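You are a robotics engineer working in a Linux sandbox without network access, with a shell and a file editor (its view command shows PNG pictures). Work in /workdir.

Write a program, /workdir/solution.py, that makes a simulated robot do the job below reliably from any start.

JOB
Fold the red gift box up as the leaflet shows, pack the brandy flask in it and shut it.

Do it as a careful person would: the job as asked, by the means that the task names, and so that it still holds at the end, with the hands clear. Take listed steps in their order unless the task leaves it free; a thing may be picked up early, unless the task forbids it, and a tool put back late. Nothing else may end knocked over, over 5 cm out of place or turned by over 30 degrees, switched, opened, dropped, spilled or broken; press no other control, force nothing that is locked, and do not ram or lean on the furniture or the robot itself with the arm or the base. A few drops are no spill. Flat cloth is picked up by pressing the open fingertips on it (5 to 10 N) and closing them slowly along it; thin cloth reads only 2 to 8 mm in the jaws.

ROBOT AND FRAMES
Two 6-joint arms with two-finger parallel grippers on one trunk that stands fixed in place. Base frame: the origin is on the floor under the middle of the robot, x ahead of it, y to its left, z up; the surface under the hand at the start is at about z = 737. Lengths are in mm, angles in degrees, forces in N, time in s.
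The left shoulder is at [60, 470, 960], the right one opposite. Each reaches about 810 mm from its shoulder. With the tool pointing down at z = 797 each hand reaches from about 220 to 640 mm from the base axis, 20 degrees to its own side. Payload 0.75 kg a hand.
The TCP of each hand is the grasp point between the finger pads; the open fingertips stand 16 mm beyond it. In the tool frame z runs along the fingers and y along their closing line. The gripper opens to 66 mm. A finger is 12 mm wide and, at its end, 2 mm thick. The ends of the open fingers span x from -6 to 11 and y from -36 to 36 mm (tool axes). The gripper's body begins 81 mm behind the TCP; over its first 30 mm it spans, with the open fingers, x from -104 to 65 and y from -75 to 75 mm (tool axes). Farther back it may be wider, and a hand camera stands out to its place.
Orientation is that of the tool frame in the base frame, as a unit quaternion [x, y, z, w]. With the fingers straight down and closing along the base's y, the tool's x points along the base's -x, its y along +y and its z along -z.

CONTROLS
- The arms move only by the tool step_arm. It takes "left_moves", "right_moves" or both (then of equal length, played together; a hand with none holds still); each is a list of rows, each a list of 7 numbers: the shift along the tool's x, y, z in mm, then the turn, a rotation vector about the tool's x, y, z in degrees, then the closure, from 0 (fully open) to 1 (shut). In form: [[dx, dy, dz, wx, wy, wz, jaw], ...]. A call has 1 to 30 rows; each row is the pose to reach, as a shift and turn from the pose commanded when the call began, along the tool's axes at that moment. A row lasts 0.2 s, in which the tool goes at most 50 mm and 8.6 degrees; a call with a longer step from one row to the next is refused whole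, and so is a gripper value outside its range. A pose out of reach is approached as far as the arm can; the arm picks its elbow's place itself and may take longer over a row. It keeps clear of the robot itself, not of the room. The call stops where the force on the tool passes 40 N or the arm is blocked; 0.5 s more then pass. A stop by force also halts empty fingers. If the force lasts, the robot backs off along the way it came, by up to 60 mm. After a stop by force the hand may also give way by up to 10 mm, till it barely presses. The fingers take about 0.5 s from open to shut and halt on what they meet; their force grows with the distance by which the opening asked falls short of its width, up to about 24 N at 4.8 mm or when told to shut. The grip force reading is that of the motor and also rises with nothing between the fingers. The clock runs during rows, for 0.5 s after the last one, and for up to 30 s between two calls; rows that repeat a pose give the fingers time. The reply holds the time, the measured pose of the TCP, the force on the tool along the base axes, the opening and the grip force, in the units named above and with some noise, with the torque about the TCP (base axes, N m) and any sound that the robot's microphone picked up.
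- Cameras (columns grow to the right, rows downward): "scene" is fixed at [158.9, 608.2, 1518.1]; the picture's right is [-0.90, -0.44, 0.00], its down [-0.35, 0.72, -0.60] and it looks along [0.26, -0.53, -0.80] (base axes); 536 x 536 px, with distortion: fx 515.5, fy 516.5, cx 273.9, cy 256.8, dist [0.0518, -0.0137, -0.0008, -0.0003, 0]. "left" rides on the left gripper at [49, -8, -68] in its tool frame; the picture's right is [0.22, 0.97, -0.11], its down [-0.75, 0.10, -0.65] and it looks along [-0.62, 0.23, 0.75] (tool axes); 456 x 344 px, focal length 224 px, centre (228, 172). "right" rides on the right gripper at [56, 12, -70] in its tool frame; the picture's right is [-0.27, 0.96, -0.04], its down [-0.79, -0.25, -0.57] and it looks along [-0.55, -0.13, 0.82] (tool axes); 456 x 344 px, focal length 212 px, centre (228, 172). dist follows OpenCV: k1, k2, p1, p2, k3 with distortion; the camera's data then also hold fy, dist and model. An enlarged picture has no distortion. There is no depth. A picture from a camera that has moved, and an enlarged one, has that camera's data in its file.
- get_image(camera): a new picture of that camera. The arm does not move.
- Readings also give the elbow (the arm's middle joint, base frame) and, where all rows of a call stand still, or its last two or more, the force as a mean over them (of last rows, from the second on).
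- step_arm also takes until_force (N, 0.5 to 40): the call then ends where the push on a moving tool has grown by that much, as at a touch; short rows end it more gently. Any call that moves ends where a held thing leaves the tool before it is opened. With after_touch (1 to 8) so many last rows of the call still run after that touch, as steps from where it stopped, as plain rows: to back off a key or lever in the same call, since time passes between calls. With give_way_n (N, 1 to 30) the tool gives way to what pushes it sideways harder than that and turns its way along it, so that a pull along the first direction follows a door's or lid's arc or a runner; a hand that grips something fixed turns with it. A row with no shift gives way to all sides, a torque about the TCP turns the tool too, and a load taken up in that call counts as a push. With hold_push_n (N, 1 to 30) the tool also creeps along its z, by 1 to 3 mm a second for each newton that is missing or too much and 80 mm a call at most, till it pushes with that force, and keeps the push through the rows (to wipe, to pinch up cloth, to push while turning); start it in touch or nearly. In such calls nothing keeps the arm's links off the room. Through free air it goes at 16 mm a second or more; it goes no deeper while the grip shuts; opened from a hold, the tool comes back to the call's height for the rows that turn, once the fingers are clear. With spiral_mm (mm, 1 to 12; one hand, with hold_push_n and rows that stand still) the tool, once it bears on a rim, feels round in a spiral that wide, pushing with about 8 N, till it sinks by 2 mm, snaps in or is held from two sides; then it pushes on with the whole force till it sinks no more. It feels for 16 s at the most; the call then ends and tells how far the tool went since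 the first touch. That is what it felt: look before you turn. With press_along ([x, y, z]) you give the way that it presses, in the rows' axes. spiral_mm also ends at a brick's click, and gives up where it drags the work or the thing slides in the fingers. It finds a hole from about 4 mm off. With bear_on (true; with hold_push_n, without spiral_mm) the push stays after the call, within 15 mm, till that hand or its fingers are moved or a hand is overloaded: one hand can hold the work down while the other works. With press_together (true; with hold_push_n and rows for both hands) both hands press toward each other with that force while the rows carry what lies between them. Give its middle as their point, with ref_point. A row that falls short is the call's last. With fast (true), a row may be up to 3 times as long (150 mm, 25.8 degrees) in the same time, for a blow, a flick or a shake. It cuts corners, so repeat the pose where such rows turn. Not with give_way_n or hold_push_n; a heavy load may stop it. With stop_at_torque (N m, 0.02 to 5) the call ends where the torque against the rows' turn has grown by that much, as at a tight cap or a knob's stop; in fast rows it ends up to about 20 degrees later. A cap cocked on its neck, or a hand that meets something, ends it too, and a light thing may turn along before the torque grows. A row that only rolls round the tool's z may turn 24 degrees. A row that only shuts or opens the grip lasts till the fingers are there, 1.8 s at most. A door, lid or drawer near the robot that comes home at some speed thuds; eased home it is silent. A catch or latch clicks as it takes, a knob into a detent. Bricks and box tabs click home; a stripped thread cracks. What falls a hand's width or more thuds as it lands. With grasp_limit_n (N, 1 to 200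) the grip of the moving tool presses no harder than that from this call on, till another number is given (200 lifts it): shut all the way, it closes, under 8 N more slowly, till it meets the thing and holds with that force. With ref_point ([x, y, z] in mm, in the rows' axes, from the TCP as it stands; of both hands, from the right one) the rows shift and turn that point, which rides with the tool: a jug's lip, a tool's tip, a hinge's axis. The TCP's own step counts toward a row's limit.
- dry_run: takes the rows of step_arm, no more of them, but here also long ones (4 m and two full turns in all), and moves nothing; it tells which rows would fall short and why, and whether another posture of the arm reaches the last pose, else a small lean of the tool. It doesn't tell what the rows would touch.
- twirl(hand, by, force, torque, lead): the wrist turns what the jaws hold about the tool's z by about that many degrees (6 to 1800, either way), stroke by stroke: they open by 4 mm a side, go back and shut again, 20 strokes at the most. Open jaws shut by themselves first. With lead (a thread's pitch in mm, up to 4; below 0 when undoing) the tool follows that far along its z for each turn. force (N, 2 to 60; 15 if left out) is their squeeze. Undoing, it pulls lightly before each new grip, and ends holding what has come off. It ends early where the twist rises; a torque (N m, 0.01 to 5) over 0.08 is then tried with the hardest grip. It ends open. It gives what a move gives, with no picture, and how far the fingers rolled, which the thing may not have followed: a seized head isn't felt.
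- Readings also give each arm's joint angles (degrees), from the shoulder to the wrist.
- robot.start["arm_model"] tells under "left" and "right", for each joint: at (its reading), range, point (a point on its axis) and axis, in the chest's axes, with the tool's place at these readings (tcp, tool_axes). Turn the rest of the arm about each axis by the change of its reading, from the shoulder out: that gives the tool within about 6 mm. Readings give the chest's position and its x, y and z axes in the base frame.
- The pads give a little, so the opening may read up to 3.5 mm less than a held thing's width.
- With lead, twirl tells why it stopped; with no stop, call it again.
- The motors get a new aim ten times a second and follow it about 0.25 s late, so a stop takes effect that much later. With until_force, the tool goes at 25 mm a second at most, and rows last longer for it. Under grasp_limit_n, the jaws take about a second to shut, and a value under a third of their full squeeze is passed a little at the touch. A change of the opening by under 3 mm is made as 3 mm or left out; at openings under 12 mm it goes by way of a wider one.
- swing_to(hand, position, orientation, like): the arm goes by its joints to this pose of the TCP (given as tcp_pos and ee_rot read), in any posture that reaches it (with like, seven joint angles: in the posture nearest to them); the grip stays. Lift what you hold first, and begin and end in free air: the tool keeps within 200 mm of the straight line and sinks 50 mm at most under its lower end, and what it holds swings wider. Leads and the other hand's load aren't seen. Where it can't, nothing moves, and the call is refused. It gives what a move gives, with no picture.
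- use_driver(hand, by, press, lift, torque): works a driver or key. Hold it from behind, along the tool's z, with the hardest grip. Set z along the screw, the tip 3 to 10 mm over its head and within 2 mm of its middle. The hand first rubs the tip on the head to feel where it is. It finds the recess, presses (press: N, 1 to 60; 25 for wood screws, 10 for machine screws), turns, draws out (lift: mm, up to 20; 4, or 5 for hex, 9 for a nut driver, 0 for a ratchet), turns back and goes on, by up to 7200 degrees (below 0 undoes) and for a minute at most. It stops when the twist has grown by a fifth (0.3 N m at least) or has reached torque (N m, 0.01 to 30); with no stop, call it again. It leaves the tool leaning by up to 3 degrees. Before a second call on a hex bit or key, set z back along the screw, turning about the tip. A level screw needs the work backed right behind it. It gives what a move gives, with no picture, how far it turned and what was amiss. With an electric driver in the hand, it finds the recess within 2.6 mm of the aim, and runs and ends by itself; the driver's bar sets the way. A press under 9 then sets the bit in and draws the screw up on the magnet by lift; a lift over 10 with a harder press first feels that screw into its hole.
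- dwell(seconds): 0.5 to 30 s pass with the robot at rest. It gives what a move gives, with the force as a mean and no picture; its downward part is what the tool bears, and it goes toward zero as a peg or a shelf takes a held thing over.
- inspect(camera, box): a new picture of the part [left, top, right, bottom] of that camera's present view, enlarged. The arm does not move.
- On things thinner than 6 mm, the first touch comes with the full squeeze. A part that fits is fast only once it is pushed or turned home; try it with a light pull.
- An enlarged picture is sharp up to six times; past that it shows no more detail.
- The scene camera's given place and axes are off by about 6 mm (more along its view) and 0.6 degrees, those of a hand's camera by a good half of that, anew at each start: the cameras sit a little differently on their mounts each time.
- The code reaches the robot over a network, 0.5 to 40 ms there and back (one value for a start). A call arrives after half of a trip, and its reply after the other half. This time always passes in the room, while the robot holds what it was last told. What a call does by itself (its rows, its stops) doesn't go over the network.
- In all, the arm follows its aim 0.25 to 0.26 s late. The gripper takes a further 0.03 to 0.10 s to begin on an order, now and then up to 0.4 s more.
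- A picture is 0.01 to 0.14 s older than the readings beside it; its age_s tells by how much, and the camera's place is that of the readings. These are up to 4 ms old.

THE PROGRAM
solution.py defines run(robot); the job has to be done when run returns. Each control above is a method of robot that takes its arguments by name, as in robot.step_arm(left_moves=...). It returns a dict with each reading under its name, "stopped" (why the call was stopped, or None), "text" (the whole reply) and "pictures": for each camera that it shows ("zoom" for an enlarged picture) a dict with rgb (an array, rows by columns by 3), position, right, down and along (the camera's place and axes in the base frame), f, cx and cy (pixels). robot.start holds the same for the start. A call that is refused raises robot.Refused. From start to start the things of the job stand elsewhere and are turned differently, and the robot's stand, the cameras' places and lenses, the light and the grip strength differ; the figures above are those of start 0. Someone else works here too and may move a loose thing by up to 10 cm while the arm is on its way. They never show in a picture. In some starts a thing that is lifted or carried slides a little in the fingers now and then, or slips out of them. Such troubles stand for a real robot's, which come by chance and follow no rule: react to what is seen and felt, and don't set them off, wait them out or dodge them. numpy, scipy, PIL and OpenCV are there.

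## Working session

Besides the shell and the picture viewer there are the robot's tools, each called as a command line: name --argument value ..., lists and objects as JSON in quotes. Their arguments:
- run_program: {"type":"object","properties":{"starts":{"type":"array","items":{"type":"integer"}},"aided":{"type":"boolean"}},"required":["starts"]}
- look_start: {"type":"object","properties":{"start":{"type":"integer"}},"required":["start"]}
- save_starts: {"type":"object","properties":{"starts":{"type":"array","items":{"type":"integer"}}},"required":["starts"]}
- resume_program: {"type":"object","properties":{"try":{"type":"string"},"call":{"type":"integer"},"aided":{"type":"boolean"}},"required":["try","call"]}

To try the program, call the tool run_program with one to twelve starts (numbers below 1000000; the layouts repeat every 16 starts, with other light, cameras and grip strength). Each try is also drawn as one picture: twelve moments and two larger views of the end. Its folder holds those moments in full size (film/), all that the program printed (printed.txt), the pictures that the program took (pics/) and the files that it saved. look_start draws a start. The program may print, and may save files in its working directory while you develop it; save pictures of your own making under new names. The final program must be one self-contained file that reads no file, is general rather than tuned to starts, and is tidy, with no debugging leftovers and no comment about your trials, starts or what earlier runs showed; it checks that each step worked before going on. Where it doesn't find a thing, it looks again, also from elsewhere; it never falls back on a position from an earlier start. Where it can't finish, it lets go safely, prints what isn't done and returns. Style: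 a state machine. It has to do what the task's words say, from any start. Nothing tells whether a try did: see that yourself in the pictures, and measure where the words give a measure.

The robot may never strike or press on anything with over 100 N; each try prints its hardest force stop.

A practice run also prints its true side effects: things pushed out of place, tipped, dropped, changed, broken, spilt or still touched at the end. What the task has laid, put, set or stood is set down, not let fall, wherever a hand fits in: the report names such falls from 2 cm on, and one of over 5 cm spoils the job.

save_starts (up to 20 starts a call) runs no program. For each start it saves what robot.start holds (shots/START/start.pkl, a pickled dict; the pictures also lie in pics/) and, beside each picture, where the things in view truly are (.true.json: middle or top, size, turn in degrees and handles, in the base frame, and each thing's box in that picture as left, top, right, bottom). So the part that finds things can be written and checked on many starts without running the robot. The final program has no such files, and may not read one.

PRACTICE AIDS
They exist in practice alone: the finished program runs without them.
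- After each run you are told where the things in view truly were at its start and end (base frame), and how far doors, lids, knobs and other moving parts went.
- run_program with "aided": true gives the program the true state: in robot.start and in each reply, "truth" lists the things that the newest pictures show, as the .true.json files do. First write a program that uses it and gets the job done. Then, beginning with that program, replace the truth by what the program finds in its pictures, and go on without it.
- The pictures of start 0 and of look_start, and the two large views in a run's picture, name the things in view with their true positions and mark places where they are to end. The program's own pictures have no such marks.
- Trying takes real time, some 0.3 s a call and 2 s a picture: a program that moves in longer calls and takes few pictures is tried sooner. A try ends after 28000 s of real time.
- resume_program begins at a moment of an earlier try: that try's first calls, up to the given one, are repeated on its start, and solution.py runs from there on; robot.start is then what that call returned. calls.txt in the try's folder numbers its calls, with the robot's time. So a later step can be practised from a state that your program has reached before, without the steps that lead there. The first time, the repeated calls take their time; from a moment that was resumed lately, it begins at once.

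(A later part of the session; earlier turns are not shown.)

```bash
cd /workdir && sed -n 620,1150p solution.py
```

```text
        return tip + UP * self.arm.droop + hand_axes @ (position - TCP_TO_TIP), hand_axes @ axes

    def view(self, picture, joints):
        position, axes = picture_pose(picture)
        if self.arm:
            tcp, hand_axes = forward(self.arm.hand, joints)
            position, axes = (position - tcp) @ hand_axes, hand_axes.T @ axes
        return View(picture, self, joints, (position, axes))

    def frame(self, joints, points):
        """The part of the whole picture that shows the points, or None if they are out of sight."""
        position, axes = self.pose(joints, self.mount)
        local = (points - position) @ axes
        pixels = self.centre + self.focal * local[:, :2] / np.maximum(local[:, 2:], 1)
        low, high = np.clip([pixels.min(0) - 12, pixels.max(0) + 12], 0, self.size)
        return np.r_[low, high].astype(int).tolist() if (high - low).min() > 30 else None


class View:
    """A picture with the best knowledge of where it was taken from."""

    def __init__(self, picture, eye, joints, mount):
        self.eye, self.joints, self.mount = eye, joints, mount
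        self.rgb = cv2.GaussianBlur(picture['rgb'].astype(np.float32), (0, 0), .7)
        self.focal, self.centre = picture['f'], np.array([picture['cx'], picture['cy']]) - .5
        self.dark = .4 * np.percentile(self.rgb[::4, ::4, 0], 90)
        red, green = self.rgb[..., 0], self.rgb[..., 1]
        pale = green >= .7 * np.percentile(green, 95)
        red = red * np.median((green[pale] + 1) / (red[pale] + 1))
        self.tint = red - 1.1 * green
        self.excess = (red - green) / (red + green + 20) - RED
        frame = np.uint8((green < .6 * np.median(green[pale])) & (self.excess < -RED / 2))
        self.excess[cv2.dilate(cv2.erode(frame, np.ones((15, 15))), np.ones((21, 21))) > 0] = 0
        self.locate()

    def hide(self, clouds):
        """Leave out the parts of the picture that the hulls of these clouds of points cover."""
        for cloud in clouds:
            ahead = cloud[(cloud - self.position) @ self.axes[:, 2] > 10]
            if len(ahead) > 2:
                cv2.fillConvexPoly(self.excess, cv2.convexHull(np.int32(self.project(ahead))), 0)

    def locate(self):
        self.position, self.axes = self.eye.pose(self.joints, self.mount)

    def project(self, points):
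        local = (points - self.position) @ self.axes
        return self.centre + self.focal * local[..., :2] / np.maximum(local[..., 2:], .01)

    def colours(self, pixels):
        return sample(self.rgb, pixels)

    def evidence(self, pixels):
        """1 where the picture is red, -1 where it is not, 0 where the robot is in the way."""
        return np.clip(sample(self.excess, pixels) / .1, -1, 1)


Match = namedtuple('Match', 'numbers lifts pixels normals weights sought')


def visible_rim(view, box, rim):
    """The rim points at which the red must end in this view: at the box's outline, or at the pale cut edge of the card.

    Also gives the way from the card's middle to that end, the direction beyond it and the room there.
    """
    rays = (view.position - rim.points) / norm(view.position - rim.points)[:, None]
    facing, edge_on = np.sum(rays * rim.normals, 1), np.sum(rays * rim.outward, 1)
    face = np.where(facing > -.12, 1, -1)[:, None]
    beyond = face * (rim.outward * facing[:, None] - rim.normals * edge_on[:, None]) / np.hypot(facing, edge_on)[:, None]
    lifts = np.where(rim.cut[:, None], face * rim.normals, beyond) * CARD / 2
    outline, bare = (np.isinf(box.hits(view.position, rim.points + step * beyond, rim.panels)) for step in (5, -5))
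    room = np.where(outline, 5, rim.cut * edge_on * CARD / 2)
    points = rim.points + lifts * np.where(outline, 1, -1)[:, None]
    shown = (room > .6) & ((points - view.position) @ view.axes[:, 2] > 40) & ((np.abs(facing) > .12) | rim.cut & ~bare)
    shown &= (view.evidence(view.project(points[:, None] + 4 * beyond[:, None] * [[-1], [1]])) != 0).all(1)
    shown &= box.hits(view.position, points, rim.panels) > norm(points - view.position) - 2
    return np.flatnonzero(shown), lifts[shown], beyond[shown], room[shown]


def match_box(view, box, reach):
    """For each visible point of the box's rim, the edge in the picture within `reach` mm of it."""
    rim = box.rim()
    numbers, lifts, beyond, room = visible_rim(view, box, rim)
    if len(numbers) < 2:
        return None
    points = rim.points[numbers] + lifts
    pixels, scales = view.project(points), (points - view.position) @ view.axes[:, 2] / view.focal
    along = view.project(points + np.cross(rim.normals, rim.outward)[numbers]) - pixels
    normals = along[:, ::-1] * [1, -1] / norm(along)[:, None]
    normals *= np.sign(np.sum((view.project(points + beyond) - pixels) * normals, 1))[:, None]
    strides = normals * np.maximum(reach / scales / 20, .25)[:, None]
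    line = pixels[:, None] + strides[:, None] * np.arange(-24, 25)[:, None]
    inside, outside = ((normals * length[:, None])[:, None] for length in (1 + 2 / scales, room * (.4 + 1 / scales)))
    tint = sample(view.tint, line)
    drops = tint[:, :-4] - tint[:, 4:]
    inner, outer = sample(view.excess, line - inside), sample(view.excess, line + outside)
    fitting = (inner > 0) & (outer != 0) & (outer + RED < (inner + RED) * np.where(room < 5, .8, .6)[:, None])
    scores = drops[:, 2:-2] * fitting[:, 4:-4] / (1 + (np.arange(-20, 21) / 25) ** 2)
    best, rows = scores.argmax(1), np.arange(len(line))
    before, peak, after = (drops[rows, best + i] for i in (0, 2, 4))
    steps = best - 20 + np.clip((after - before) / np.maximum(2 * peak - before - after, 1e-6), -2, 2)
    found = scores.max(1) > 4
    parts = (numbers, lifts, pixels + strides * steps[:, None], normals * scales[:, None], 1 / (1 + scales ** 2 / 2))
    return Match(*(part[found] for part in parts), len(numbers))


def fit(views, build, values, spreads, reaches):
    """Adjust the values until the thing built from them lies on the edges in the pictures.

    Returns the values, how uncertain each still is, and the misses in each view that shows the thing.
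    """
    moved = np.zeros(len(values))
    for reach in reaches:
        thing = build(values + moved * spreads)
        matches = {view: found for view in views if (found := match_box(view, thing, reach))}

        def misses(change):
            points = build(values + (moved + change) * spreads).rim().points
            return [np.sum((view.project(points[m.numbers] + m.lifts) - m.pixels) * m.normals, 1)
                    for view, m in matches.items()]

        miss = np.concatenate([[], *misses(0)])
        slopes = np.column_stack([np.concatenate([[], *misses(change)]) - miss for change in np.eye(len(values)) / 100]) * 100
        change = np.zeros(len(values))
        for _ in range(8):
            weights = np.concatenate([[], *(m.weights for m in matches.values())])
            weights /= (4 + reach ** 2 / 8) * (1 + ((miss + slopes @ change) / (reach / 4)) ** 2) ** 2
            firmness = (slopes.T * weights) @ slopes + np.eye(len(values))
            change = -np.linalg.solve(firmness, slopes.T @ (weights * miss) + moved)
        moved += change
    return values + moved * spreads, spreads * np.sqrt(np.diag(np.linalg.inv(firmness))), dict(zip(matches, misses(0)))


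def calibrate(views, eyes, blank):
    """Fit the errors of both arms and of all cameras, and the flat blank's place and size, to the pictures."""
    errors = [eye.error for eye in eyes.values()]
    spreads = [np.repeat([3, .4] if eye.arm else [8, .7], 3) for eye in eyes.values()]
    for hand in HANDS:
        errors += [eyes[hand].arm.offsets, eyes[hand].arm.shift]
        spreads += [[2, 1, 1, 4, 2, 4], [3, 3, 3]]

    def build(values):
        for error, part in zip(errors, np.split(values[7:], np.cumsum([len(error) for error in errors]))):
            error[:] = part
        for view in views:
            view.locate()
        return Box(values[:3], values[3], values[4:7])

    values, _, misses = fit(views, build, np.concatenate([blank.origin, [blank.yaw], blank.size, *errors]),
                            np.concatenate([[20, 20, 8, 5, 8, 7, 4], *spreads]), (60, 50, 40, 30, 20, 14, 10, 6, 4, 4))
    return build(values), misses


def agreement(views, box):
    """In how many places the rim is seen where it should be, and how many of its points are not."""
    matches = [match for view in views if (match := match_box(view, box, 4))]
    return np.array([sum(len(np.unique(match.pixels // 12, axis=0)) for match in matches),
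                     sum(match.sought - len(match.numbers) for match in matches)])


def refine_box(views, box, spreads, reaches):
    """Fit the box's place, and the creases that have a spread, to the pictures."""
    def build(values):
        return box.moved(*values[:3]).folded(zip(spreads, values[3:]))

    values = np.r_[box.origin[:2], box.yaw, [box.angles[crease] for crease in spreads]]
    return build(fit(views, build, values, np.r_[8, 8, 4, list(spreads.values())], reaches)[0])


def frame_score(view, box):
    """The share of the pale frame printed on the lid that shows where it should be."""
    l, w, h = box.halves
    axes, origin = (part[1 + CREASES.index('lid')] for part in box.places())
    square = np.array([(side, along)[::order] for side in (-1, 1) for order in (-1, 1) for along in np.linspace(-.9, .9, 14)])
    shifts = np.reshape(np.mgrid[-2:3, -2:3].T, (-1, 1, 2)) + [2 * w + h - 1.9, 0]
    within, line, without = (sample(view.excess, view.project(
        origin - CARD / 2 * axes[:, 2] + (shifts + square * [w - 8.9 + grown, l - 19.6 + grown]) @ axes[:, :2].T)) for grown in (-3.5, 0, 3.5))
    return np.clip((np.minimum(within, without) - line) / .25, 0, 1).mean(1).max()


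def measure_box(views, box, free, unsure):
    """The box that fits the pictures best: free creases may have crept, unsure ones may stand at any angle."""
    spreads = {crease: 15 if crease in unsure else 6 for crease in (*free, *unsure)}
    box = refine_box(views, box, spreads, (20, 12, 7))
    for crease in unsure:
        start = box.angles[crease]
        angle = max(start + np.arange(-6 * ((start + 45) // 6), (94 if crease == 'lid' else 120) - start, 6), key=lambda angle:
                    agreement(views, box.folded({crease: angle})) @ [1, -1] - abs(angle - start) / 12)
        box = box.folded({crease: angle})
    if box.angles['back'] > 85 and 'lid' in spreads:
        scores = {angle: max(frame_score(view, box.folded({'lid': angle})) for view in views) for angle in range(30, 97)}
        if max(scores.values()) > .4:
            box = box.folded({'lid': max(scores, key=scores.get)})
            spreads['lid'] = .1
    return refine_box(views, box, spreads, (8, 5, 4))


def search_box(views, box):
    """The place near the last known one where all of the box falls on red in every picture."""
    rim = box.rim()
    points = (rim.points - 6 * rim.outward)[::3] - box.origin
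    origins = box.origin + np.mgrid[-140:141:7, -140:141:7, 0:1].reshape(3, -1).T
    yaws = np.arange(-60, 61, 5)
    scores = np.array([sum(view.evidence(view.project(origins[:, None] + points @ rz(yaw).T)).mean(1) for view in views)
                       for yaw in yaws])
    turned, shifted = np.unravel_index(scores.argmax(), scores.shape)
    return box.moved(*origins[shifted, :2], box.yaw + yaws[turned])


def best_overlay(seen, cell, radius, pattern, yaws):
    """The score, the cell and the yaw at which a pattern, a function of x and y, fits the layers of a map best."""
    ticks = np.arange(-radius, radius + cell, cell)
    x, y = np.meshgrid(ticks, ticks, indexing='ij')
    found = []
    for yaw in yaws:
        kernels = pattern(x * cos(yaw) + y * sin(yaw), y * cos(yaw) - x * sin(yaw))
        score = sum(cv2.filter2D(np.float32(layer), -1, np.float32(kernel), borderType=cv2.BORDER_CONSTANT)
                    for layer, kernel in zip(seen, kernels))
        found.append((score.max(), np.unravel_index(score.argmax(), score.shape), yaw))
    return max(found)


def contrast(inside, around):
    """Weights that take the mean inside a region less the mean of what is round it."""
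    around = around & ~inside
    return inside / inside.sum() - around / around.sum()


def find_blank(views, z=TABLE_Z, size=USUAL_SIZE):
    """Search the whole table for the flat blank."""
    def pattern(x, y):
        shape = on_blank(size, x, y)
        return [contrast(shape, cv2.dilate(np.uint8(shape), np.ones((9, 9))) > 0)]

    points = table_points(z)
    seen = np.clip(sum(view.evidence(view.project(points + UP * CARD)) for view in views), -1, 1)
    score, cell, yaw = best_overlay([seen], CELL, 300, pattern, range(-180, 180, 4))
    return Box(points[cell], yaw, size) if score > .7 else None


def flask_pattern(x, y):
    """A purple dot on a pale label on an amber body."""
    dot = np.hypot(x + 18.5, y)
    label = (np.abs(x + 18.5) < 31) & (np.abs(y) < 21.5)
    outside = np.maximum(np.abs(y) - np.clip(49 - x, 9, 27), np.abs(x) - 63)
    return contrast(dot < 8, dot < 12), contrast((outside < 0) & ~label, outside < 8)


def find_flask(views, z, near=None):
    """Search the whole table, or the surroundings of an earlier find, for the flask lying at height z."""
    cell = 2.5 if near is None else .5
    if near is None:
        x, y = np.mgrid[150:800:cell, -560:560:cell]
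        yaws = range(-180, 180, 10)
    else:
        x, y = np.mgrid[-90:90:cell, -90:90:cell] + near.origin[:2, None, None]
        yaws = near.yaw + np.arange(-12, 13)
    points = np.dstack([x, y, np.full(x.shape, z)])
    layers, count = 0, .002
    for view in views:
        red, green, blue = np.moveaxis(view.colours(view.project(points + UP * FLASK_HEIGHT)), -1, 0)
        rays = view.position - points
        lit = (np.maximum(red, blue) > .8 * view.dark) * (300 * rays[..., 2] / norm(rays) ** 2) ** 4
        purple = (np.minimum(blue, red) - green - np.maximum(red - 1.4 * blue, 0)) / (blue + green + 20)
        amber = (np.minimum(green + .3 * (red - green), 2 * green - blue) - blue) / (green + blue + 20)
        layers, count = layers + lit * np.clip([purple / .12, amber / .25 - .5], 0, 1), count + lit
    score, spot, yaw = best_overlay(layers / count, cell, 75, flask_pattern, yaws)
    return Place(points[spot], yaw) if score > .6 else None


def find_leaflet(views, z):
    """The middle and the yaw of the dark line where the leaflet stands on the table."""
    points = table_points(z)
    line, count = 0, 2
    for view in views:
        before, on, behind = (view.colours(view.project(points + [step, 0, 0]))[..., 1] for step in (-14, 0, 12))
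        pale = np.all([view.evidence(view.project(points + [step, 0, 0])) < -.5 for step in (-14, 0, 12)], 0)
        line, count = line + pale * np.clip(np.minimum(before, behind) / (on + 1) - 1, 0, .2), count + pale

    def pattern(x, y):
        weights = np.maximum(1 - np.abs(x) / CELL, 0) * (np.abs(y) < LEAFLET_WIDTH / 2)
        return [weights / weights.sum()]

    _, cell, yaw = best_overlay([line / count * (TABLE_X > 400)], CELL, 215, pattern, range(-40, 41))
    return Place(points[cell], yaw)


def find_table(views, blank, leaflet):
    """For each cell, how far it is from the edge of the table; the table has the colour that is round the blank."""
    points = table_points(blank.origin[2])
    covered = on_blank(blank.size, *np.moveaxis(blank.local('left', points), -1, 0)[:2])
    away = distance_transform_edt(~covered) * CELL
    votes = 0
    for view in views:
        rgb = view.colours(view.project(points))
        lit, hue = rgb[..., 0] > view.dark, np.diff(np.log(rgb + 10))
        beside = lit & (away > 10) & (away < 50)
        if beside.sum() > 300:
            alike = (norm(hue - np.median(hue[beside], 0)) < .11) & (rgb[..., 1] > .7 * np.median(rgb[beside, 1]))
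            votes += lit * np.where(alike, 1, -1)
    in_front = ((points - leaflet.origin) @ rz(leaflet.yaw))[..., 0] < -10
    votes, fits = in_front * np.where(covered, .5, np.clip(votes / 3, -1, 1) - .2), []
    for yaw in range(-30, 31):
        x, y, _ = np.moveaxis((points - blank.origin) @ rz(yaw), -1, 0)
        rooms = []
        for outward, band in ((-x, np.abs(y) < 400), (y, np.abs(x - 100) < 130), (-y, np.abs(x - 100) < 130)):
            sums = np.cumsum(np.histogram(outward[band], np.arange(0, 900, CELL), weights=votes[band])[0])
            rooms.append((sums.argmax() + 1) * CELL - outward)
        room = np.min(rooms, 0)
        fits.append((votes[room > 0].sum(), yaw, room))
    return max(fits)[2]


# ---------------------------------------------------------------- looking

WHOLE_TABLE = np.array([425, 25, TABLE_Z]) + BLOCK_GRID * [275, 425, 0]
RESTING = {'left': np.array([25., -15, 105, 0, 90, 0]), 'right': np.array([15., -15, 105, 0, 90, 0])}
# heading, tilt, roll and distance of the camera's line of sight
TABLE_STATIONS = ((0, 15, 0, 400), (-90, 15, 0, 400))
BLANK_STATIONS = ((-90, 5, -40, 330), (-100, 30, 0, 240), (-80, 50, 0, 340), (-110, 50, 50, 320), (-60, 35, 60, 300),
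                  (-90, 5, 90, 220), (-90, 30, 90, 380), (-90, 55, 100, 350), (-100, 50, 180, 320), (-70, 25, 160, 260))
BOX_STATIONS = (((-78, 42, 0, 380), (-60, 42, 0, 400), (-60, 55, 30, 480), (-78, 25, 0, 400)),
                ((-60, 42, 0, 420), (-78, 42, 0, 420), (-60, 55, 30, 480), (-78, 25, 0, 400)),
                ((-95, 50, 0, 400), (-60, 55, 30, 480), (-78, 25, 0, 400)))


class Looker:
    """Keeps what is believed about the things on the table up to date."""

    def __init__(self, robot):
        self.rig = Rig(robot)
        self.eyes = {camera: Eye(camera, robot.start, self.rig.arms.get(camera)) for camera in (*HANDS, 'scene')}
        self.first_views = [self.view(camera, robot.start['pictures'][camera]) for camera in self.eyes]
        self.box = self.flask = self.leaflet = self.table = None
        self.loose = [crease for crease in CREASES if crease.endswith(('outer', 'inner'))]

    def view(self, camera, picture):
        """A picture just taken, without the parts that the arms hide."""
        view = self.eyes[camera].view(picture, self.rig.joints(camera) if camera in HANDS else None)
        for hand in HANDS:
            view.hide(self.rig.bulk(hand)[-10 if hand == camera else 0:])
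        return view

    def picture(self, camera, points=None):
        """A new view; given some points, it is enlarged on them."""
        box = None if points is None else self.eyes[camera].frame(self.rig.joints(camera) if camera in HANDS else None, points)
        if box is None:
            return self.view(camera, self.rig.call('get_image', camera=camera)['pictures'][camera])
        return self.view(camera, self.rig.call('inspect', camera=camera, box=box)['pictures']['zoom'])

    def viewpoint(self, hand, target, heading, tilt, roll, distance):
        """A pose from which the hand's camera sees the target past the fingers, kept over the near part of the table."""
        side = SIDE[hand]
        spot = target * [1, side, 1] - distance * tool(heading, tilt, 0)[:, 2]
        spot = np.clip(spot, [260, -20, TABLE_Z + 200], [380, 420, TABLE_Z + 400]) * [1, side, 1]
        eye = self.eyes[hand]
        axes = tool(side * heading, tilt, side * roll)
        axes = Rotation.align_vectors([target - spot], [axes @ eye.sight])[0].as_matrix() @ axes
        return Way(spot + axes @ (TCP_TO_TIP - eye.mount[0]), axes, OPEN)

    def rest(self, *hands):
        self.rig.travel(**{hand: Way(*self.rig.arms[hand].pose(RESTING[hand]), OPEN) for hand in hands})

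    def tour(self, hand):
        """Pictures of the blank and the table from many postures of one arm."""
        middle = self.box.origin + rz(self.box.yaw) @ [40, 0, 0]
        own_side = np.array([380., 230. * SIDE[hand], TABLE_Z])
        views = []
        for target, stations in ((own_side, TABLE_STATIONS), (middle, BLANK_STATIONS)):
            for station in stations:
                way = self.viewpoint(hand, target, *station)
                if self.rig.arms[hand].ease(way) > 0:
                    self.rig.travel(**{hand: way})
                    self.rig.wait(.5)
                    views.append(self.picture(hand))
                    if len(views) % 4 == 1:
                        views.append(self.picture('scene', middle + BLOCK_GRID * [230, 230, 0]))
        self.rest(hand)
        return views

    def survey(self):
        """Find everything on the table, and the robot's own errors with it."""
        for hand in HANDS:
            self.rig.swing(hand, RESTING[hand])
        views = [self.picture('scene', WHOLE_TABLE)]
        self.box = find_blank(views + self.first_views) or find_blank(self.look_round())
        if self.box is None:
            raise Trouble('the flat box was not found')
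        views += self.tour('left') + self.tour('right')
        self.box, misses = calibrate(views, self.eyes, self.box)
        for camera, eye in self.eyes.items():
            if sum(view.eye is eye and np.sum(np.abs(miss) < 1) > 40 for view, miss in misses.items()) < (5 if eye.arm else 1):
                raise Trouble(f'the pictures of the {camera} camera do not agree')
        z = self.box.origin[2]
        self.flask, self.leaflet = find_flask(views, z), find_leaflet(views, z)
        self.table = find_table(views, self.box, self.leaflet)

    def look_round(self):
        """Pictures of the whole table from both hands."""
        views = []
        for hand in HANDS:
            for x, y in ((300, 250), (550, 250), (550, 0), (300, 0)):
                self.face(hand, np.array([x, y * SIDE[hand], TABLE_Z]), (-60, 30, 0, 400), (-90, 30, 0, 400))
                views.append(self.picture(hand))
            self.rest(hand)
        return views

    def face(self, hand, target, *stations):
        """Turn the hand's camera on the target from the first station that is within easy reach."""
        ways = [self.viewpoint(hand, target, *station) for station in stations]
        self.rig.travel(**{hand: max(ways, key=lambda way: min(self.rig.arms[hand].ease(way), 5))})
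        self.rig.wait(.5)

    def measure(self, views, expected):
        """The box as the views show it, or None if it does not fit them."""
        for unsure, strictness in ((expected, 6), (self.loose, 1.2)):
            box = measure_box(views, self.box.folded(expected), self.loose, unsure)
            seen, missed = agreement(views, box)
            if seen > 40 + strictness * missed:
                return box
        return None

    def glance(self, expected=(), cameras=(*HANDS, 'scene')):
        """Measure the box with the arms where they are; the creases named should now stand at about those angles."""
        points = self.box.folded(expected).rim().points
        box = self.measure([self.picture(camera, points) for camera in cameras], dict(expected))
        self.box = box or self.box.folded(expected)
        return box is not None

    def look(self, hand, expected=()):
        """Turn a free hand's camera on the box and measure it; if it does not fit, search for it from other sides."""
        for stations in BOX_STATIONS:
            self.face(hand, self.box.origin + self.box.side_axes(hand) @ [20, 20, self.box.angles['back'] / 2], *stations)
            if self.glance(expected, (hand, 'scene')):
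                return
            self.box = search_box([self.picture(hand), self.picture('scene', WHOLE_TABLE)], self.box)
            expected = {crease: self.box.angles[crease] for crease in (*self.loose, *dict(expected))}
        raise Trouble('the box was not recognised')

    def glance_at_flask(self, hand):
        """Measure the flask's place finely from where the hand is; it is None if it is not about there."""
        self.rig.wait(.5)
        self.flask = find_flask([self.picture(hand)], self.box.origin[2], self.flask)

    def look_at_flask(self, hand):
        """Find the flask again from above, however it may have been turned."""
        self.face(hand, self.flask.origin, (-90, 5, 0, 300), (-60, 15, 0, 300), (-90, 30, 0, 340))
        views, z = [self.picture(hand)], self.box.origin[2]
        rough = find_flask(views, z)
        self.flask = rough and find_flask(views, z, rough)

# ---------------------------------------------------------------- folding

GRIP_X = 25.          # where along the side flaps the hands take the blank
STEEP = 18.           # the tilt at which a fingertip meets a flat flap's edge at its very bottom
TOUCHING = 1.5        # the height of a fingertip that stands on the table
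SET_TIME = 6.         # how long a crease is held so that it keeps its fold


def lower_finger(axes, gap):
    """From the lower fingertip to the point between the fingertips."""
    return axes[:, 1] * np.sign(axes[2, 1]) * gap / 2


def raised(way, height):
    return way._replace(tip=way.tip + UP * height)


def backed(way, distance):
    return way._replace(tip=way.tip - way.axes[:, 2] * distance)


def between(first, second, like):
    """The point, axes and gap that put the two fingertips at these places, with axes near the given ones."""
    across = (second - first) / norm(second - first) * np.sign((second - first) @ like[:, 1])
    flat = np.cross(across, like[:, 2])
    flat /= norm(flat)
    return (first + second) / 2, np.column_stack([flat, across, np.cross(flat, across)]), min(norm(second - first), OPEN)


def from_side(tilt):
    """The tool pointing in from its own side, with one finger over the other."""
    return tool(-90, tilt, 90)


class Folder(Looker):
    """The hands' work on the card, told for the left hand and mirrored for the right one."""

    def go(self, hand, ways, step=10):
        self.rig.go(hand, [self.box.way(hand, *way) for way in ways], step)

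    def go_both(self, ways, step=10):
        self.rig.move(step, **{hand: [self.box.way(hand, *way) for way in ways] for hand in HANDS})

    def ready(self, hand, axes, gap, point=(0, 230, 130)):
        self.rig.travel(**{hand: self.box.way(hand, point, axes, gap)})

    def withdraw(self, hand, *shifts, gap=None):
        """Stop pushing, then back away by each shift in turn."""
        aim = self.rig.aim(hand)
        self.rig.unsettle(hand)
        tips = self.rig.now(hand).tip + np.cumsum([(0, 0, 0), *shifts], 0) @ self.box.side_axes(hand).T
        self.rig.go(hand, [Way(tip, aim.axes, aim.gap if gap is None else gap) for tip in tips], 15)

    def lower_tip(self, hand):
        now = self.rig.now(hand)
        return self.box.local(hand, now.tip - lower_finger(now.axes, now.gap))

    def pinch(self, hand, *gaps):
        self.rig.grip(hand, *gaps, 0, 0)
        if not .7 < self.rig.gap(hand) < 9:
            raise Trouble(f'the card is not flat between the fingers of the {hand} hand')

    def press_down(self, hand, spot):
        """Pin the flat blank with both fingertips, braced against the other hand."""
        self.rig.travel(**{hand: backed(raised(spot, 50), 70)})
        self.rig.go(hand, [raised(spot, 11)], 15)
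        self.rig.go(hand, [spot._replace(push=self.box.side_axes(hand) @ push) for push in ((0, 0, 0), (0, 0, -15), (0, -4, -15))], 4)

    def spatula(self, reach, height, tilt=55, inward=0., upward=0.):
        """The open hand with its lower fingertip `reach` beyond the crease of the flat inner wall."""
        l, _, h = self.box.halves
        axes = from_side(tilt)
        return [GRIP_X, l + h + 4 + reach, height] + lower_finger(axes, OPEN), axes, OPEN, (0, -inward, upward)

    def flap_grip(self, angle, gap=0., lift=0.):
        """The hand on the inner wall of a side flap that is bent up by the angle."""
        l, _, h = self.box.halves
        axes = from_side(90 - angle)
        point = [GRIP_X, l + (h + 4) * cos(angle / 5) + 16 * cos(angle),
                 CARD / 2 + (h + 4) * sin(angle / 5) + 16 * sin(angle) + lift]
```

```bash
cd /workdir && sed -n 1150,1600p solution.py
```

```text
                 CARD / 2 + (h + 4) * sin(angle / 5) + 16 * sin(angle) + lift]
        return point + lower_finger(axes, max(gap - CARD, 0)), axes, gap

    def rolled_grip(self, roll, height):
        l, _, h = self.box.halves
        return (GRIP_X, l + h + 20, height), ry(roll) @ from_side(90), 0

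    def touch_flap(self, hand):
        """Set the lower fingertip on the table and slide it up to the side flap's edge; tell the table's height."""
        edge = self.box.size[2]
        self.go(hand, [self.spatula(edge + 11, 8, STEEP)], 12)
        self.rig.settle(hand)
        self.go(hand, [self.spatula(edge + 9, 1, STEEP, 0, -down) for down in (0, 5)], 3)
        self.rig.arms[hand].correct_height(self.lower_tip(hand)[2] - TOUCHING)
        table = self.lower_tip(hand)[2]
        self.go(hand, [self.spatula(edge + beyond, table, STEEP, inward, -down)
                       for beyond, inward, down in ((7, 0, 2), (1, 2, 2), (0, 4, 5))], 3)
        return table

    def scoop(self, hand):
        """Bend a flat side flap up by its edge until it keeps enough of a set for the lower finger to slide under it."""
        l, _, edge = self.box.halves

        def arc(angle, along, across=0., radius=edge):
            return self.spatula(radius * cos(angle), 2 + radius * sin(angle), STEEP,
                                along * cos(angle) + across * sin(angle), across * cos(angle) - along * sin(angle))

        for bend in (34, 42, 50, 50, None):
            table = self.touch_flap(hand)
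            self.go(hand, [self.spatula(edge - tilt / 50, 2, tilt, 6, -5) for tilt in np.linspace(STEEP, 50, 13)], 3)
            _, y, z = self.lower_tip(hand)
            if y < l + 2 * edge - 2 and z < table + 2.8:
                return
            self.go(hand, [self.spatula(edge + 4, 6, 40)], 6)
            if bend:
                self.touch_flap(hand)
                self.go(hand, [arc(a, 7, min(2, a / 8)) for a in np.linspace(0, 34, 9)], 4)
                # a flap that props the fingertip would buckle at its inner crease under the full push
                propped = self.lower_tip(hand)[1] > l + 2 * edge - 6
                self.go(hand, [arc(38, 2.5, 1) if propped else arc(bend, 7, 2)] * 6, 4)
                self.go(hand, [arc(34, 0), arc(34, 0, 0, edge + 10)], 6)
        raise Trouble(f'the {hand} hand did not get under the side flap')

    def pinch_flap(self, hand):
        edge = self.box.size[2]
        point, axes, gap, _ = self.spatula(edge + 10, 100)
        self.ready(hand, axes, gap, point)
        self.scoop(hand)
        self.go(hand, [self.spatula(edge - 12, 4.5), self.spatula(18, 7, 52), self.flap_grip(42, OPEN)], 4)
        self.go(hand, [self.flap_grip(42, gap) for gap in (50, 35, 20, 8, 0)])
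        self.pinch(hand)

    def flap_release(self):
        edge = self.box.size[2]
        return ([self.flap_grip(42, gap) for gap in (12, 25, 40, 55, OPEN)]
                + [self.spatula(25, 5, 48), self.spatula(edge + 15, 5, 48), self.spatula(edge + 25, 80, 48)])

    def slide_blank(self, hand, places):
        self.rig.go(hand, [place.way(hand, *self.flap_grip(42, lift=6)) for place in places], 12)
        self.box = places[-1]
        self.go(hand, [self.flap_grip(42)] + self.flap_release())

    def roll_blank(self):
        """With a side flap in each hand, roll the blank so that the table folds its long walls."""
        def roll(*stages):
            self.go_both([self.rolled_grip(*stage) for stage in stages], 12)

        self.go_both([self.flap_grip(42 * (1 - t), lift=100 * t) for t in np.linspace(.1, 1, 10)], 12)
        roll((0, 100), (-20, 100), (-45, 100), (-60, 88), (-70, 82), (-80, 76))
        self.rig.wait(SET_TIME)
        roll((-75, 110), (-45, 110), (0, 100), (30, 118), (60, 118), (90, 118), (120, 118), (150, 100), (180, 92))
        self.rig.wait(SET_TIME + 2)

    def lay_blank(self, place):
        """Roll the blank back from wherever it is, lay it at the place and let it go."""
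        axes = self.rig.now('left').axes @ from_side(90).T
        roll = wrap(atan2(axes[0, 2], axes[0, 0]) - 50) + 50
        stages = [stage for stage in ((150, 100), (120, 118), (60, 118)) if stage[0] < roll] + [(0, 100)]
        self.go_both([self.rolled_grip(*stage) for stage in stages], 12)
        self.box = place
        self.go_both([self.flap_grip(42 * (1 - t), lift=100 * t) for t in np.linspace(1, 0, 11)], 12)
        self.go_both(self.flap_release())

    def wall_grip(self, angle, height, press=0., inset=54.):
        """The hand shut on the front wall, which stands at the angle."""
        l, w, _ = self.box.halves
        lean = ry(angle - 90)
        return [-w, l - inset, 0] + lean @ [0, 0, height], lean @ tool(-90, 30, 180), 0, (0, 0, -press)

    def take_front_wall(self, hand, place):
        """Pinch the front wall, set it upright and draw the box by it to the place."""
        h, angle = self.box.size[2], np.clip(self.box.angles['front'], 40, 90)
        point, axes, _, _ = self.wall_grip(max(angle, 85), 4 + (h - 32) * sin(angle))
        point = point + [-.35 * h * cos(angle), 0, 0]
        gap, swerve = (OPEN, -10) if 'front' in self.loose else (36, 0)
        self.ready(hand, axes, gap, point + [0, 130, 130])
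        self.go(hand, [(point + away, axes, gap) for away in ([0, 30, 75], [swerve, 0, 35], 0)], 15)
        self.rig.grip(hand, *np.arange(gap - 11, 12, -10), 0, 0)
        height = self.lower_tip(hand)[2] + 3
        upright = self.wall_grip(90, height)
        self.go(hand, [upright], 5)
        if self.rig.gap(hand) > 4:
            self.go(hand, [self.wall_grip(95, height - 3, 6), self.wall_grip(115, height - 1, 8), upright], 3)
        self.pinch(hand)
        self.box = place.folded({'front': 90})
        self.go(hand, [upright], 6)

    def bear_on_front_wall(self, hand, press, angle):
        """Press the box down by its pinched front wall, without drawing it along."""
        inset = self.box.halves[0] - self.box.local(hand, self.rig.aim(hand).tip)[1]
        self.go(hand, [self.wall_grip(angle, self.lower_tip(hand)[2] - 2.5, push, inset) for push in (3, press)])

    def leave_front_wall(self, hand, gap):
        self.withdraw(hand)
        self.rig.grip(hand, 12, 20, gap, gap)
        self.withdraw(hand, (0, gap / 2, 50), (-25, 100, 70))

    def wipe_ear(self, hand, end):
        """Fold the front (end -1) or back (end 1) ear far in, so that it springs back to a right angle."""
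        l, w, _ = self.box.halves
        axes, lean = tool(-97 if end < 0 else -73, 50, 90), cos(self.box.angles['front' if end < 0 else 'back'])

        def at(angle, push=0., away=(0, 0, 0)):
            inward, outward = 32 * sin(angle) - 7 * cos(angle), 32 * cos(angle) + 3 * sin(angle)
            point = np.add([w - inward, l - 3.1 + outward, 16 + lean * max(inward, 0)], away)
            return point * [end, 1, 1], axes, 0, (-end * push * cos(angle), -push * sin(angle), 0)

        overhang = 6 + 36 * lean
        self.ready(hand, axes, 0)
        self.go(hand, [at(-22, 0, (overhang, 50, 40)), at(-22, 0, (overhang, 0, 0))], 15)
        self.go(hand, [at(a, 1.2) for a in np.linspace(-10, 145 if end < 0 else 160, 17)], 6)
        self.rig.wait(SET_TIME)
        self.go(hand, [at(a) for a in range(150, 59, -15)] + [at(60, 0, (0, 70, 70))], 8)

    def on_lid(self, lid, point):
        """A point given as (behind the lid, Y, from the lid's hinge), with the lid at that angle."""
        _, w, h = self.box.halves
        return [w, 0, h + CARD / 2] + ry(-lid) @ point

    def on_tuck(self, lid, tuck, point):
        return self.on_lid(lid, [0, 0, self.box.size[1] - 2.7] + ry(-tuck) @ point)

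    def tuck_grip(self, lid, tuck, gap=0., push=0., out=0.):
        axes = ry(-lid - tuck) @ tool(-90, 65, 0)
        point = self.on_tuck(lid, tuck, [0, self.box.halves[0] - 34, 22])
        return point - out * axes[:, 2], axes, gap, ry(-lid) @ [push, 0, 0]

    def fold_tuck(self, hand):
        """Take the tuck by its corner, bend the lid back out of the flask's way and roll the tuck over."""
        start = self.box.angles['lid'], self.box.angles['tuck']
        point, axes, gap, _ = self.tuck_grip(*start, 45, out=100)
        self.ready(hand, axes, gap, point)
        self.go(hand, [self.tuck_grip(*start, gap)])
        self.pinch(hand, 30, 15)
        self.go(hand, [self.tuck_grip(*angles, push=3.5) for angles in np.linspace(start, (-60, 72), 7)[1:]]
                + [self.tuck_grip(-60, a, push=4) for a in (90, 107, 124)], 6)
        self.rig.wait(SET_TIME)
        self.go(hand, [self.tuck_grip(-60, 100, push=2), self.tuck_grip(-50, 80, push=1), self.tuck_grip(-35, 72)], 6)
        self.rig.grip(hand, 12, 16, 16)
        self.go(hand, [self.tuck_grip(-35, 72, 16, out=100)])

    def twist_wing(self, hand):
        """Pinch a wing and turn it round its crease, which puts no load on the lid's hinge."""
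        l, lid = self.box.halves[0], self.box.angles['lid']

        def at(angle, gap=0., out=0.):
            axes = ry(-lid) @ rz(angle) @ tool(-90, 56, 180)
            return self.on_lid(lid, [0, l - 10.8, 52] + rz(angle) @ [0, 19, 0]) - out * axes[:, 2], axes, gap

        start = self.box.angles[hand + ' wing']
        point, axes, gap = at(0, 40, 100)
        self.ready(hand, axes, gap, point)
        self.go(hand, [at(start, 40, 60), at(start, 40)])
        self.pinch(hand, 30, 15)
        self.go(hand, [at(a) for a in np.linspace(start, 104, 14)])
        self.rig.wait(SET_TIME)
        self.go(hand, [at(a) for a in (90, 75, 58)])
        self.rig.grip(hand, 12, 16, 16)
        self.go(hand, [at(58, 16, 60), at(30, 16, 60), at(0, 16, 60)])

    def wing_guides(self, lid, out=0., inward=0.):
        """Both hands on the wings.  The left hand's spare finger is behind the lid, the right one's on the tuck."""
        l, w, h = self.box.halves
        behind, above = ry(-lid) @ tool(-120, 70, 0), ry(-lid) @ tool(-90, 56, 90) @ ry(.3 * lid)
        fork = self.on_lid(lid, [-9, l - 20 + out, 1.4 * w - lid / 8])
        prong = self.on_lid(lid, [7 - .6 * h, l - 31, 2 * w - 21 + lid / 20]) - 1.3 * out * above[:, 2]
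        return {'left': self.box.way('left', fork, behind, 28, ry(-lid) @ [0, -inward, 0]),
                'right': self.box.way('right', prong, above, 50, ry(-lid) @ [0, -inward, -inward])}

    def tip_lid(self, step, *stages):
        self.rig.move(step, **{hand: [self.wing_guides(*stage)[hand] for stage in stages] for hand in HANDS})
        self.rig.settle(*HANDS)

    def guide_wings(self):
        """Press both wings in and tip the lid forward until they are between the side walls; the box may slide meanwhile."""
        start = min(self.box.angles['lid'], 20)
        self.rig.travel(**self.wing_guides(start, 85))
        self.tip_lid(10, (start, 35))
        self.glance()
        self.tip_lid(3, (start, 20), (start + 2, 10, .8), (start + 6, 0, 1.6))
        for lid in (-5, 20, 38, 54):
            if lid > start + 10:
                self.glance({'lid': max(lid - 22, start), 'left wing': 100, 'right wing': 100})
                self.tip_lid(3, *((a, 0, 1.6) for a in np.linspace(max(lid - 22, start), lid, 4)[1:]))
        self.glance({'lid': 54})

    def set_lid(self):
        """With one fingertip on the left wall, bend the lid on until it stays far enough forward to keep the wings in."""
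        l, w, h = self.box.halves

        def planted(lid, press=7.):
            lower = np.r_[self.on_lid(62, [-21, l - 8, 1.4 * w - 7])[:2], h + 6]
            upper = self.on_lid(lid, [3, l - 25, 1.4 * w - 7])
            return self.box.way('left', *between(lower, upper, ry(-60) @ tool(-120, 70, 0)), (0, 0, -press))

        self.rig.unsettle(*HANDS)
        self.rig.move(3, left=[planted(61, 0), planted(64), planted(70), planted(77)],
                      right=[self.wing_guides(56, out)['right'] for out in (5, 10, 24, 45)])
        self.withdraw('right', (0, 40, 30))
        self.rig.settle('left')
        self.rig.wait(SET_TIME)
        self.withdraw('left', (8, 3, 16))
        self.withdraw('left', (4, 20, 14), (3, 55, 40), gap=36)

    def backstop(self, away=(0, 0, 0), press=0.):
        return np.add([self.box.halves[1] + 1, 15, 2], away), tool(-115, 49, 90), 0, (0, 0, -press)

    def back_up(self, hand):
        """Stand the closed fingers behind the middle of the back wall, so that the box cannot slide away."""
        point, axes, gap, _ = self.backstop((20, self.box.halves[0] + 50, 70))
        self.ready(hand, axes, gap, point)
        self.go(hand, [self.backstop((16, 10, 14))], 15)
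        self.rig.settle(hand)
        self.go(hand, [self.backstop((8, 0, 5)), self.backstop((0, 0, 3)), self.backstop(press=9)], 3)

    def lid_fork(self, front, rear, push):
        """The hand over the lid, given by its two fingertips."""
        across = rear - front
        axes = ry(-atan2(across[2], across[0])) @ tool(-90, 15, 180)
        return (front + rear) / 2 + [0, -10, 0] - 6 * axes[:, 0], axes, norm(across), push

    def astride(self, lid, along=0., down=0., out=0., depth=1.):
        """One fingertip on the tuck and one on the lid, pushing along the lid and down on it."""
        _, width, h = self.box.size
        tips = self.on_tuck(lid, 116, [1.5, 0, depth * (h - 20)]), self.on_lid(lid, [2.5, 0, width + 24 - 1.35 * h])
        return self.lid_fork(*(tips + ry(-lid) @ [out / 10, 0, out]), ry(-lid) @ [-down, 0, -along])

    def insert_tuck(self, hand):
        """Slide the fork over the fold between lid and tuck, and carry it down until the tuck is behind the front wall."""
        start, astride = self.box.angles['lid'], self.astride
        self.go(hand, [astride(start, out=60)], 15)
        self.rig.settle(hand)
        self.go(hand, [astride(start, out=24), astride(start, 3, out=16), astride(start, 4.5)], 3)
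        for lid in (58, 64, 70, 76):
            self.rig.settle(hand)
            self.go(hand, [astride(lid - 5, 4, 2.2), astride(lid, 4, 2.2)], 5)
        self.rig.unsettle(hand)
        self.go(hand, [astride(76, 1, 2.5), astride(78, 1, 2.5, depth=.25)], 2)

    def press_lid(self, hand):
        def pressing(lid, push, above=0.):
            rear = self.on_lid(lid, [2.5 + above, 0, self.box.size[1] - self.box.size[2] + 16.3])
            return self.lid_fork(rear + [-50, 0, 4], rear, (0, 0, -push))

        if self.lower_tip(hand)[2] > 120:
            self.go(hand, [pressing(80, 0, 45)])
        self.go(hand, [pressing(80, 3)], 3)
        self.go(hand, [pressing(90, 5), pressing(90, 10)], 3)
        self.rig.wait(SET_TIME)
        self.withdraw(hand, (-5, 10, 40), (0, 120, 60))

    def fork(self, inner, outer, push=(0, 0)):
        """The hand over a side wall, leaning away from the lid, given by its fingertips as (beyond the wall, height)."""
        l, w, _ = self.box.halves
        inner, outer = np.array(inner, float), np.array(outer, float)
        across, middle = outer - inner, (outer + inner) / 2
        tilt = atan2(-across[1], across[0])
        axes = ry(-29 + .62 * tilt) @ tool(-90, tilt, 90)
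        return (45 - w - tilt / 6, l + middle[0], middle[1]), axes, norm(across), (0, *push)

    def spade(self, y, z, push=(0, 0), gap=OPEN):
        """The hand at a side flap, given by its lower fingertip as (beyond the wall, height)."""
        axes = tool(-90 + min(10, z / 3), 55, 90)
        return [-18, self.box.halves[0] + y, z] + lower_finger(axes, gap), axes, gap, (0, *push)

    def under_side(self, angle, radius, gap=OPEN):
        return self.spade(radius * cos(angle) + 2 * sin(angle), 2 + radius * sin(angle), (-2.7 * sin(angle), 2.7 * cos(angle)), gap)

    def kink_side(self, hand):
        """Stand the side flap up, then fold it like a knee so that the crease at the wall's top keeps a deep set."""
        h, at = self.box.size[2], self.spade

        def edge(y, z, push):
            return at(y * h - 17, h + z, push, 40)

        point, axes, gap, _ = at(2 * h + 20, 90)
        self.ready(hand, axes, gap, point)
        self.go(hand, [at(2 * h + 16, 14)], 15)
        self.go(hand, [at(2 * h + 10, 3), at(2 * h, 3), at(2 * h - 12, 7, (0, 2)), at(38, 7, (0, 2))]
                + [self.under_side(a, 32) for a in (15, 30, 45, 60)], 5)
        self.go(hand, [at(18, h + 5, (-2, 0)), at(0, h + 28, (-2, 0)), at(-30, h + 22, (-2, -1)), at(-h, h + 14, (-1, -2)),
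                       edge(-1.04, 15, (-1, -2)), edge(-.45, 25, (0, -2)), edge(.05, 26, (.5, -2)), edge(.45, 15, (1, -3)),
                       edge(.55, -2, (1, -4)), edge(.27, -13, (1.5, -5))], 5)
        self.rig.wait(SET_TIME)
        self.go(hand, [edge(.3, 13, (0, 0)), at(0, 2 * h), at(2 * h, 2 * h)], 8)

    def raise_side(self, hand):
        """Lift the kinked flap from outside, the upper fingertip on its inner wall and the lower one under its outer wall."""
        h = self.box.size[2]
        gap, start = .85 * h, max(self.box.angles[hand + ' outer'] - 15, 5)
        low = 2 + (h - 14) * sin(start)
        point, axes, _, _ = self.spade(2 * h, 2 * h, gap=gap)
        self.ready(hand, axes, gap, point)
        self.go(hand, [self.spade(2 * h, low + 12, gap=gap)], 12)
        self.go(hand, [self.spade(1.4 * h, low + 6, gap=gap), self.spade(h + 8, low + 2, (-2, -1), gap),
                       self.spade(h - 6, low + 2, (-2.5, -1), gap)], 4)
        self.go(hand, [self.under_side(a, h - 14, gap) for a in np.linspace(start + 20, 75, 4)]
                + [self.spade(3, h - 10, (-2.5, 0), gap)], 4)

    def straddle_side(self, hand):
        """Come down over a side wall that stands but is not latched."""
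        h = self.box.size[2]
        point, axes, gap, _ = self.fork((-35, h + 16), (11, h - 10))
        self.ready(hand, axes, gap, np.add(point, (-10, 50, 80)))
        self.go(hand, [(point, axes, gap)])

    def roll_side(self, hand):
        """Roll the inner wall over the ears, the outer finger keeping the outer wall upright."""
        h = self.box.size[2]
        self.go(hand, [self.fork((-33, h + 12), (3, h - 10), (-2, 0))], 5)
        self.go(hand, [self.fork((-33, h + 2), (5, h - 14), (0, -2)), self.fork((-33, h - 15), (5, h - 25), (1, -3)),
                       self.fork((-30, h - 31), (5, h - 33), (1, -3))], 5)

    def clamp(self, sway=0., press=0., gap=.01, lift=0.):
        """The hand round a rolled side wall."""
        height = self.box.size[2] - 33 + lift
        return self.fork((sway - 3 - gap / 2, height), (sway - 3 + gap / 2, height), (0, -press))

    def knead_side(self, hand):
        """Rock the double wall in a firm grip, which draws the ears home."""
        self.rig.grip(hand, 12, 12, 16, 16, 20, 20, 26, 26, 0, 0, 0, 0)
        self.go(hand, [self.clamp(sway, 20) for sway in (8, -8, 8, -8, 0)] + [self.clamp()], 5)

    def stroke_side(self, hand):
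        """Slide down the double wall in a light grip, which takes the inner wall along."""
        light = 2.5 * CARD
        self.rig.grip(hand, 12, 12, 16, 16)
        self.go(hand, [self.clamp(gap=16, lift=11)], 5)
        self.rig.grip(hand, light, light, light)
        self.go(hand, [self.clamp(0, 10, light), self.clamp(0, 0, light)], 3)

    def latch_side(self, hand):
        """Work the double wall until its tab drops into the slot."""
        self.rig.grip(hand, 30, 24, 18, *[12] * 10, 0, 0, 0)
        self.go(hand, [self.clamp(0, 3)], 3)
        for _ in range(8):
            self.knead_side(hand)
            if self.rig.gap(hand) < 13:
                self.stroke_side(hand)
            if 'click' in self.rig.heard or not 5 < self.rig.gap(hand) < 30:
                break
        self.rig.grip(hand, 12, 12, 16, 16, 20, 20, *[self.rig.gap(hand) + 21] * 2)
        self.withdraw(hand, (-15, 0, 50), (-10, 30, 30))

    def press_home(self, hand):
        l, _, h = self.box.halves
        axes = ry(-8) @ tool(-90, 3, 0)
        self.ready(hand, axes, 40, (-20, l + 70, h + 90))
        self.go(hand, [((-8, l - 6, h + 15), axes, 40)], 15)
        self.rig.settle(hand)
        self.go(hand, [((-8, l - 6, h + 5), axes, 40), ((-8, l - 6, h + 5), axes, 40, (0, 0, -21))], 4)
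        self.withdraw(hand, (0, 0, 25), (-10, 70, 60))


# ---------------------------------------------------------------- planning

GYRATION = 115.       # the lever with which the table's friction resists a turn of the flat blank
STIFF_REACH = 260.    # nearer to its base than this, an arm is too stiff to feel along the table
Grip = namedtuple('Grip', 'hand flip tilt along')


def flask_way(flask, grip, gap):
    return Way(flask.origin + rz(flask.yaw) @ [grip.along, 0, 11], tool(flask.yaw + grip.flip, grip.tilt, 180), gap)


def flask_points(flask):
    return flask.origin + (BLOCK_GRID[1::3, [1, 0, 2]] * [63, 27, 0]) @ rz(flask.yaw).T


def gap_between(points, others):
    return cdist(points[:, :2], others[:, :2]).min()


def bearing(hand, point):
    return atan2(*(point - shoulder(hand))[1::-1])


class Planner(Folder):
    """Chooses places and grips that are within reach and clear of everything."""

    def ease(self, hand, *ways):
        return self.rig.arms[hand].ease(*ways)

    def on_table(self, points):
        """How far the outermost of the points is inside the table's edge."""
        cells = np.int32(np.round((points[:, :2] - [TABLE_X[0, 0], TABLE_Y[0, 0]]) / CELL))
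        return self.table[tuple(np.clip(cells, 0, np.array(self.table.shape) - 1).T)].min()

    def off_leaflet(self, points):
        """How far the nearest of the points is from the leaflet's foot and all that is behind it."""
        x, y, _ = ((points - self.leaflet.origin) @ rz(self.leaflet.yaw)).T
        return np.maximum(-x - 8, np.abs(y) - LEAFLET_WIDTH / 2).min()

    def work_place(self, flat):
        """Where the blank is best rolled, or the box best worked on: midway between the arms, as far as there is room."""
        l, w, h = self.box.halves
        front = np.array([[-h - 20, 60, 0], [-h - 20, -60, 0]] if flat else [[-w, l, 0], [-w, -l, 0]])

        def cost(place):
            rear = Box(place.origin, 0, place.size).rim().points if flat else place.origin + [[w + 110, l + 40, 0]]
            return (norm(place.origin[:2] - ([335, 0] if flat else [302 + w, 15])) + 3 * max(0, 10 - self.on_table(place.origin + front))
                    + 5 * max(0, 22 - self.off_leaflet(rear)))

        return min((self.box.moved(x, y, 0) for x in range(285, 385, 5) for y in range(-30, 31, 15)), key=cost)

    def pin_spot(self, blank, hand):
        """Where the hand can best pin the blank, and how easy that is."""
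        spots = [blank.way(hand, (GRIP_X - .7 * blank.angles['back'], y, 7), tool(heading, 45, 0), 60 - y / 5)
                 for y in (0, 70, 130) for heading in (-90, -60, -120, -150)]
        eases = [min(self.ease(hand, spot, backed(raised(spot, 50), 70)), 18) for spot in spots]
        return spots[np.argmax(eases)], max(eases)

    def scoop_ease(self, blank, hand):
        edge = blank.size[2]
        ways = (self.spatula(edge + 10, 100), self.spatula(edge + 8, 1, STEEP), self.spatula(edge, 1), self.flap_grip(42))
        tip = blank.way(hand, *ways[1]).tip
        ease = min(self.ease(hand, *(blank.way(hand, *way) for way in ways)), self.on_table(tip[None]),
                   (norm((tip - shoulder(hand))[:2]) - STIFF_REACH) / 4)
        return min(ease, self.pin_spot(blank, OTHER[hand])[1]) if ease > 0 else ease

    def slide_route(self, hand):
        """The places through which the hand can best slide the blank to where it is rolled."""
        start, goal = (np.r_[place.origin[:2], place.yaw] for place in (self.box, self.work_place(True)))
        routes = []
        for detour in product((0, -25, -50), (0, -40, 40), (0, -12, 12)):
            middle = (start + goal) / 2 + detour
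            places = [self.box.moved(*place) for place in (*np.linspace(start, middle, 5)[1:], *np.linspace(middle, goal, 5)[1:])]
            ease = self.ease(hand, *(place.way(hand, *self.flap_grip(42, lift=6)) for place in places))
            crowding = sum(max(0, 20 - self.off_leaflet(place.rim().points)) for place in places)
            routes.append((min(ease, 12) - crowding / 3 - norm(detour) / 100, places))
        return max(routes, key=lambda route: route[0])[1]
```

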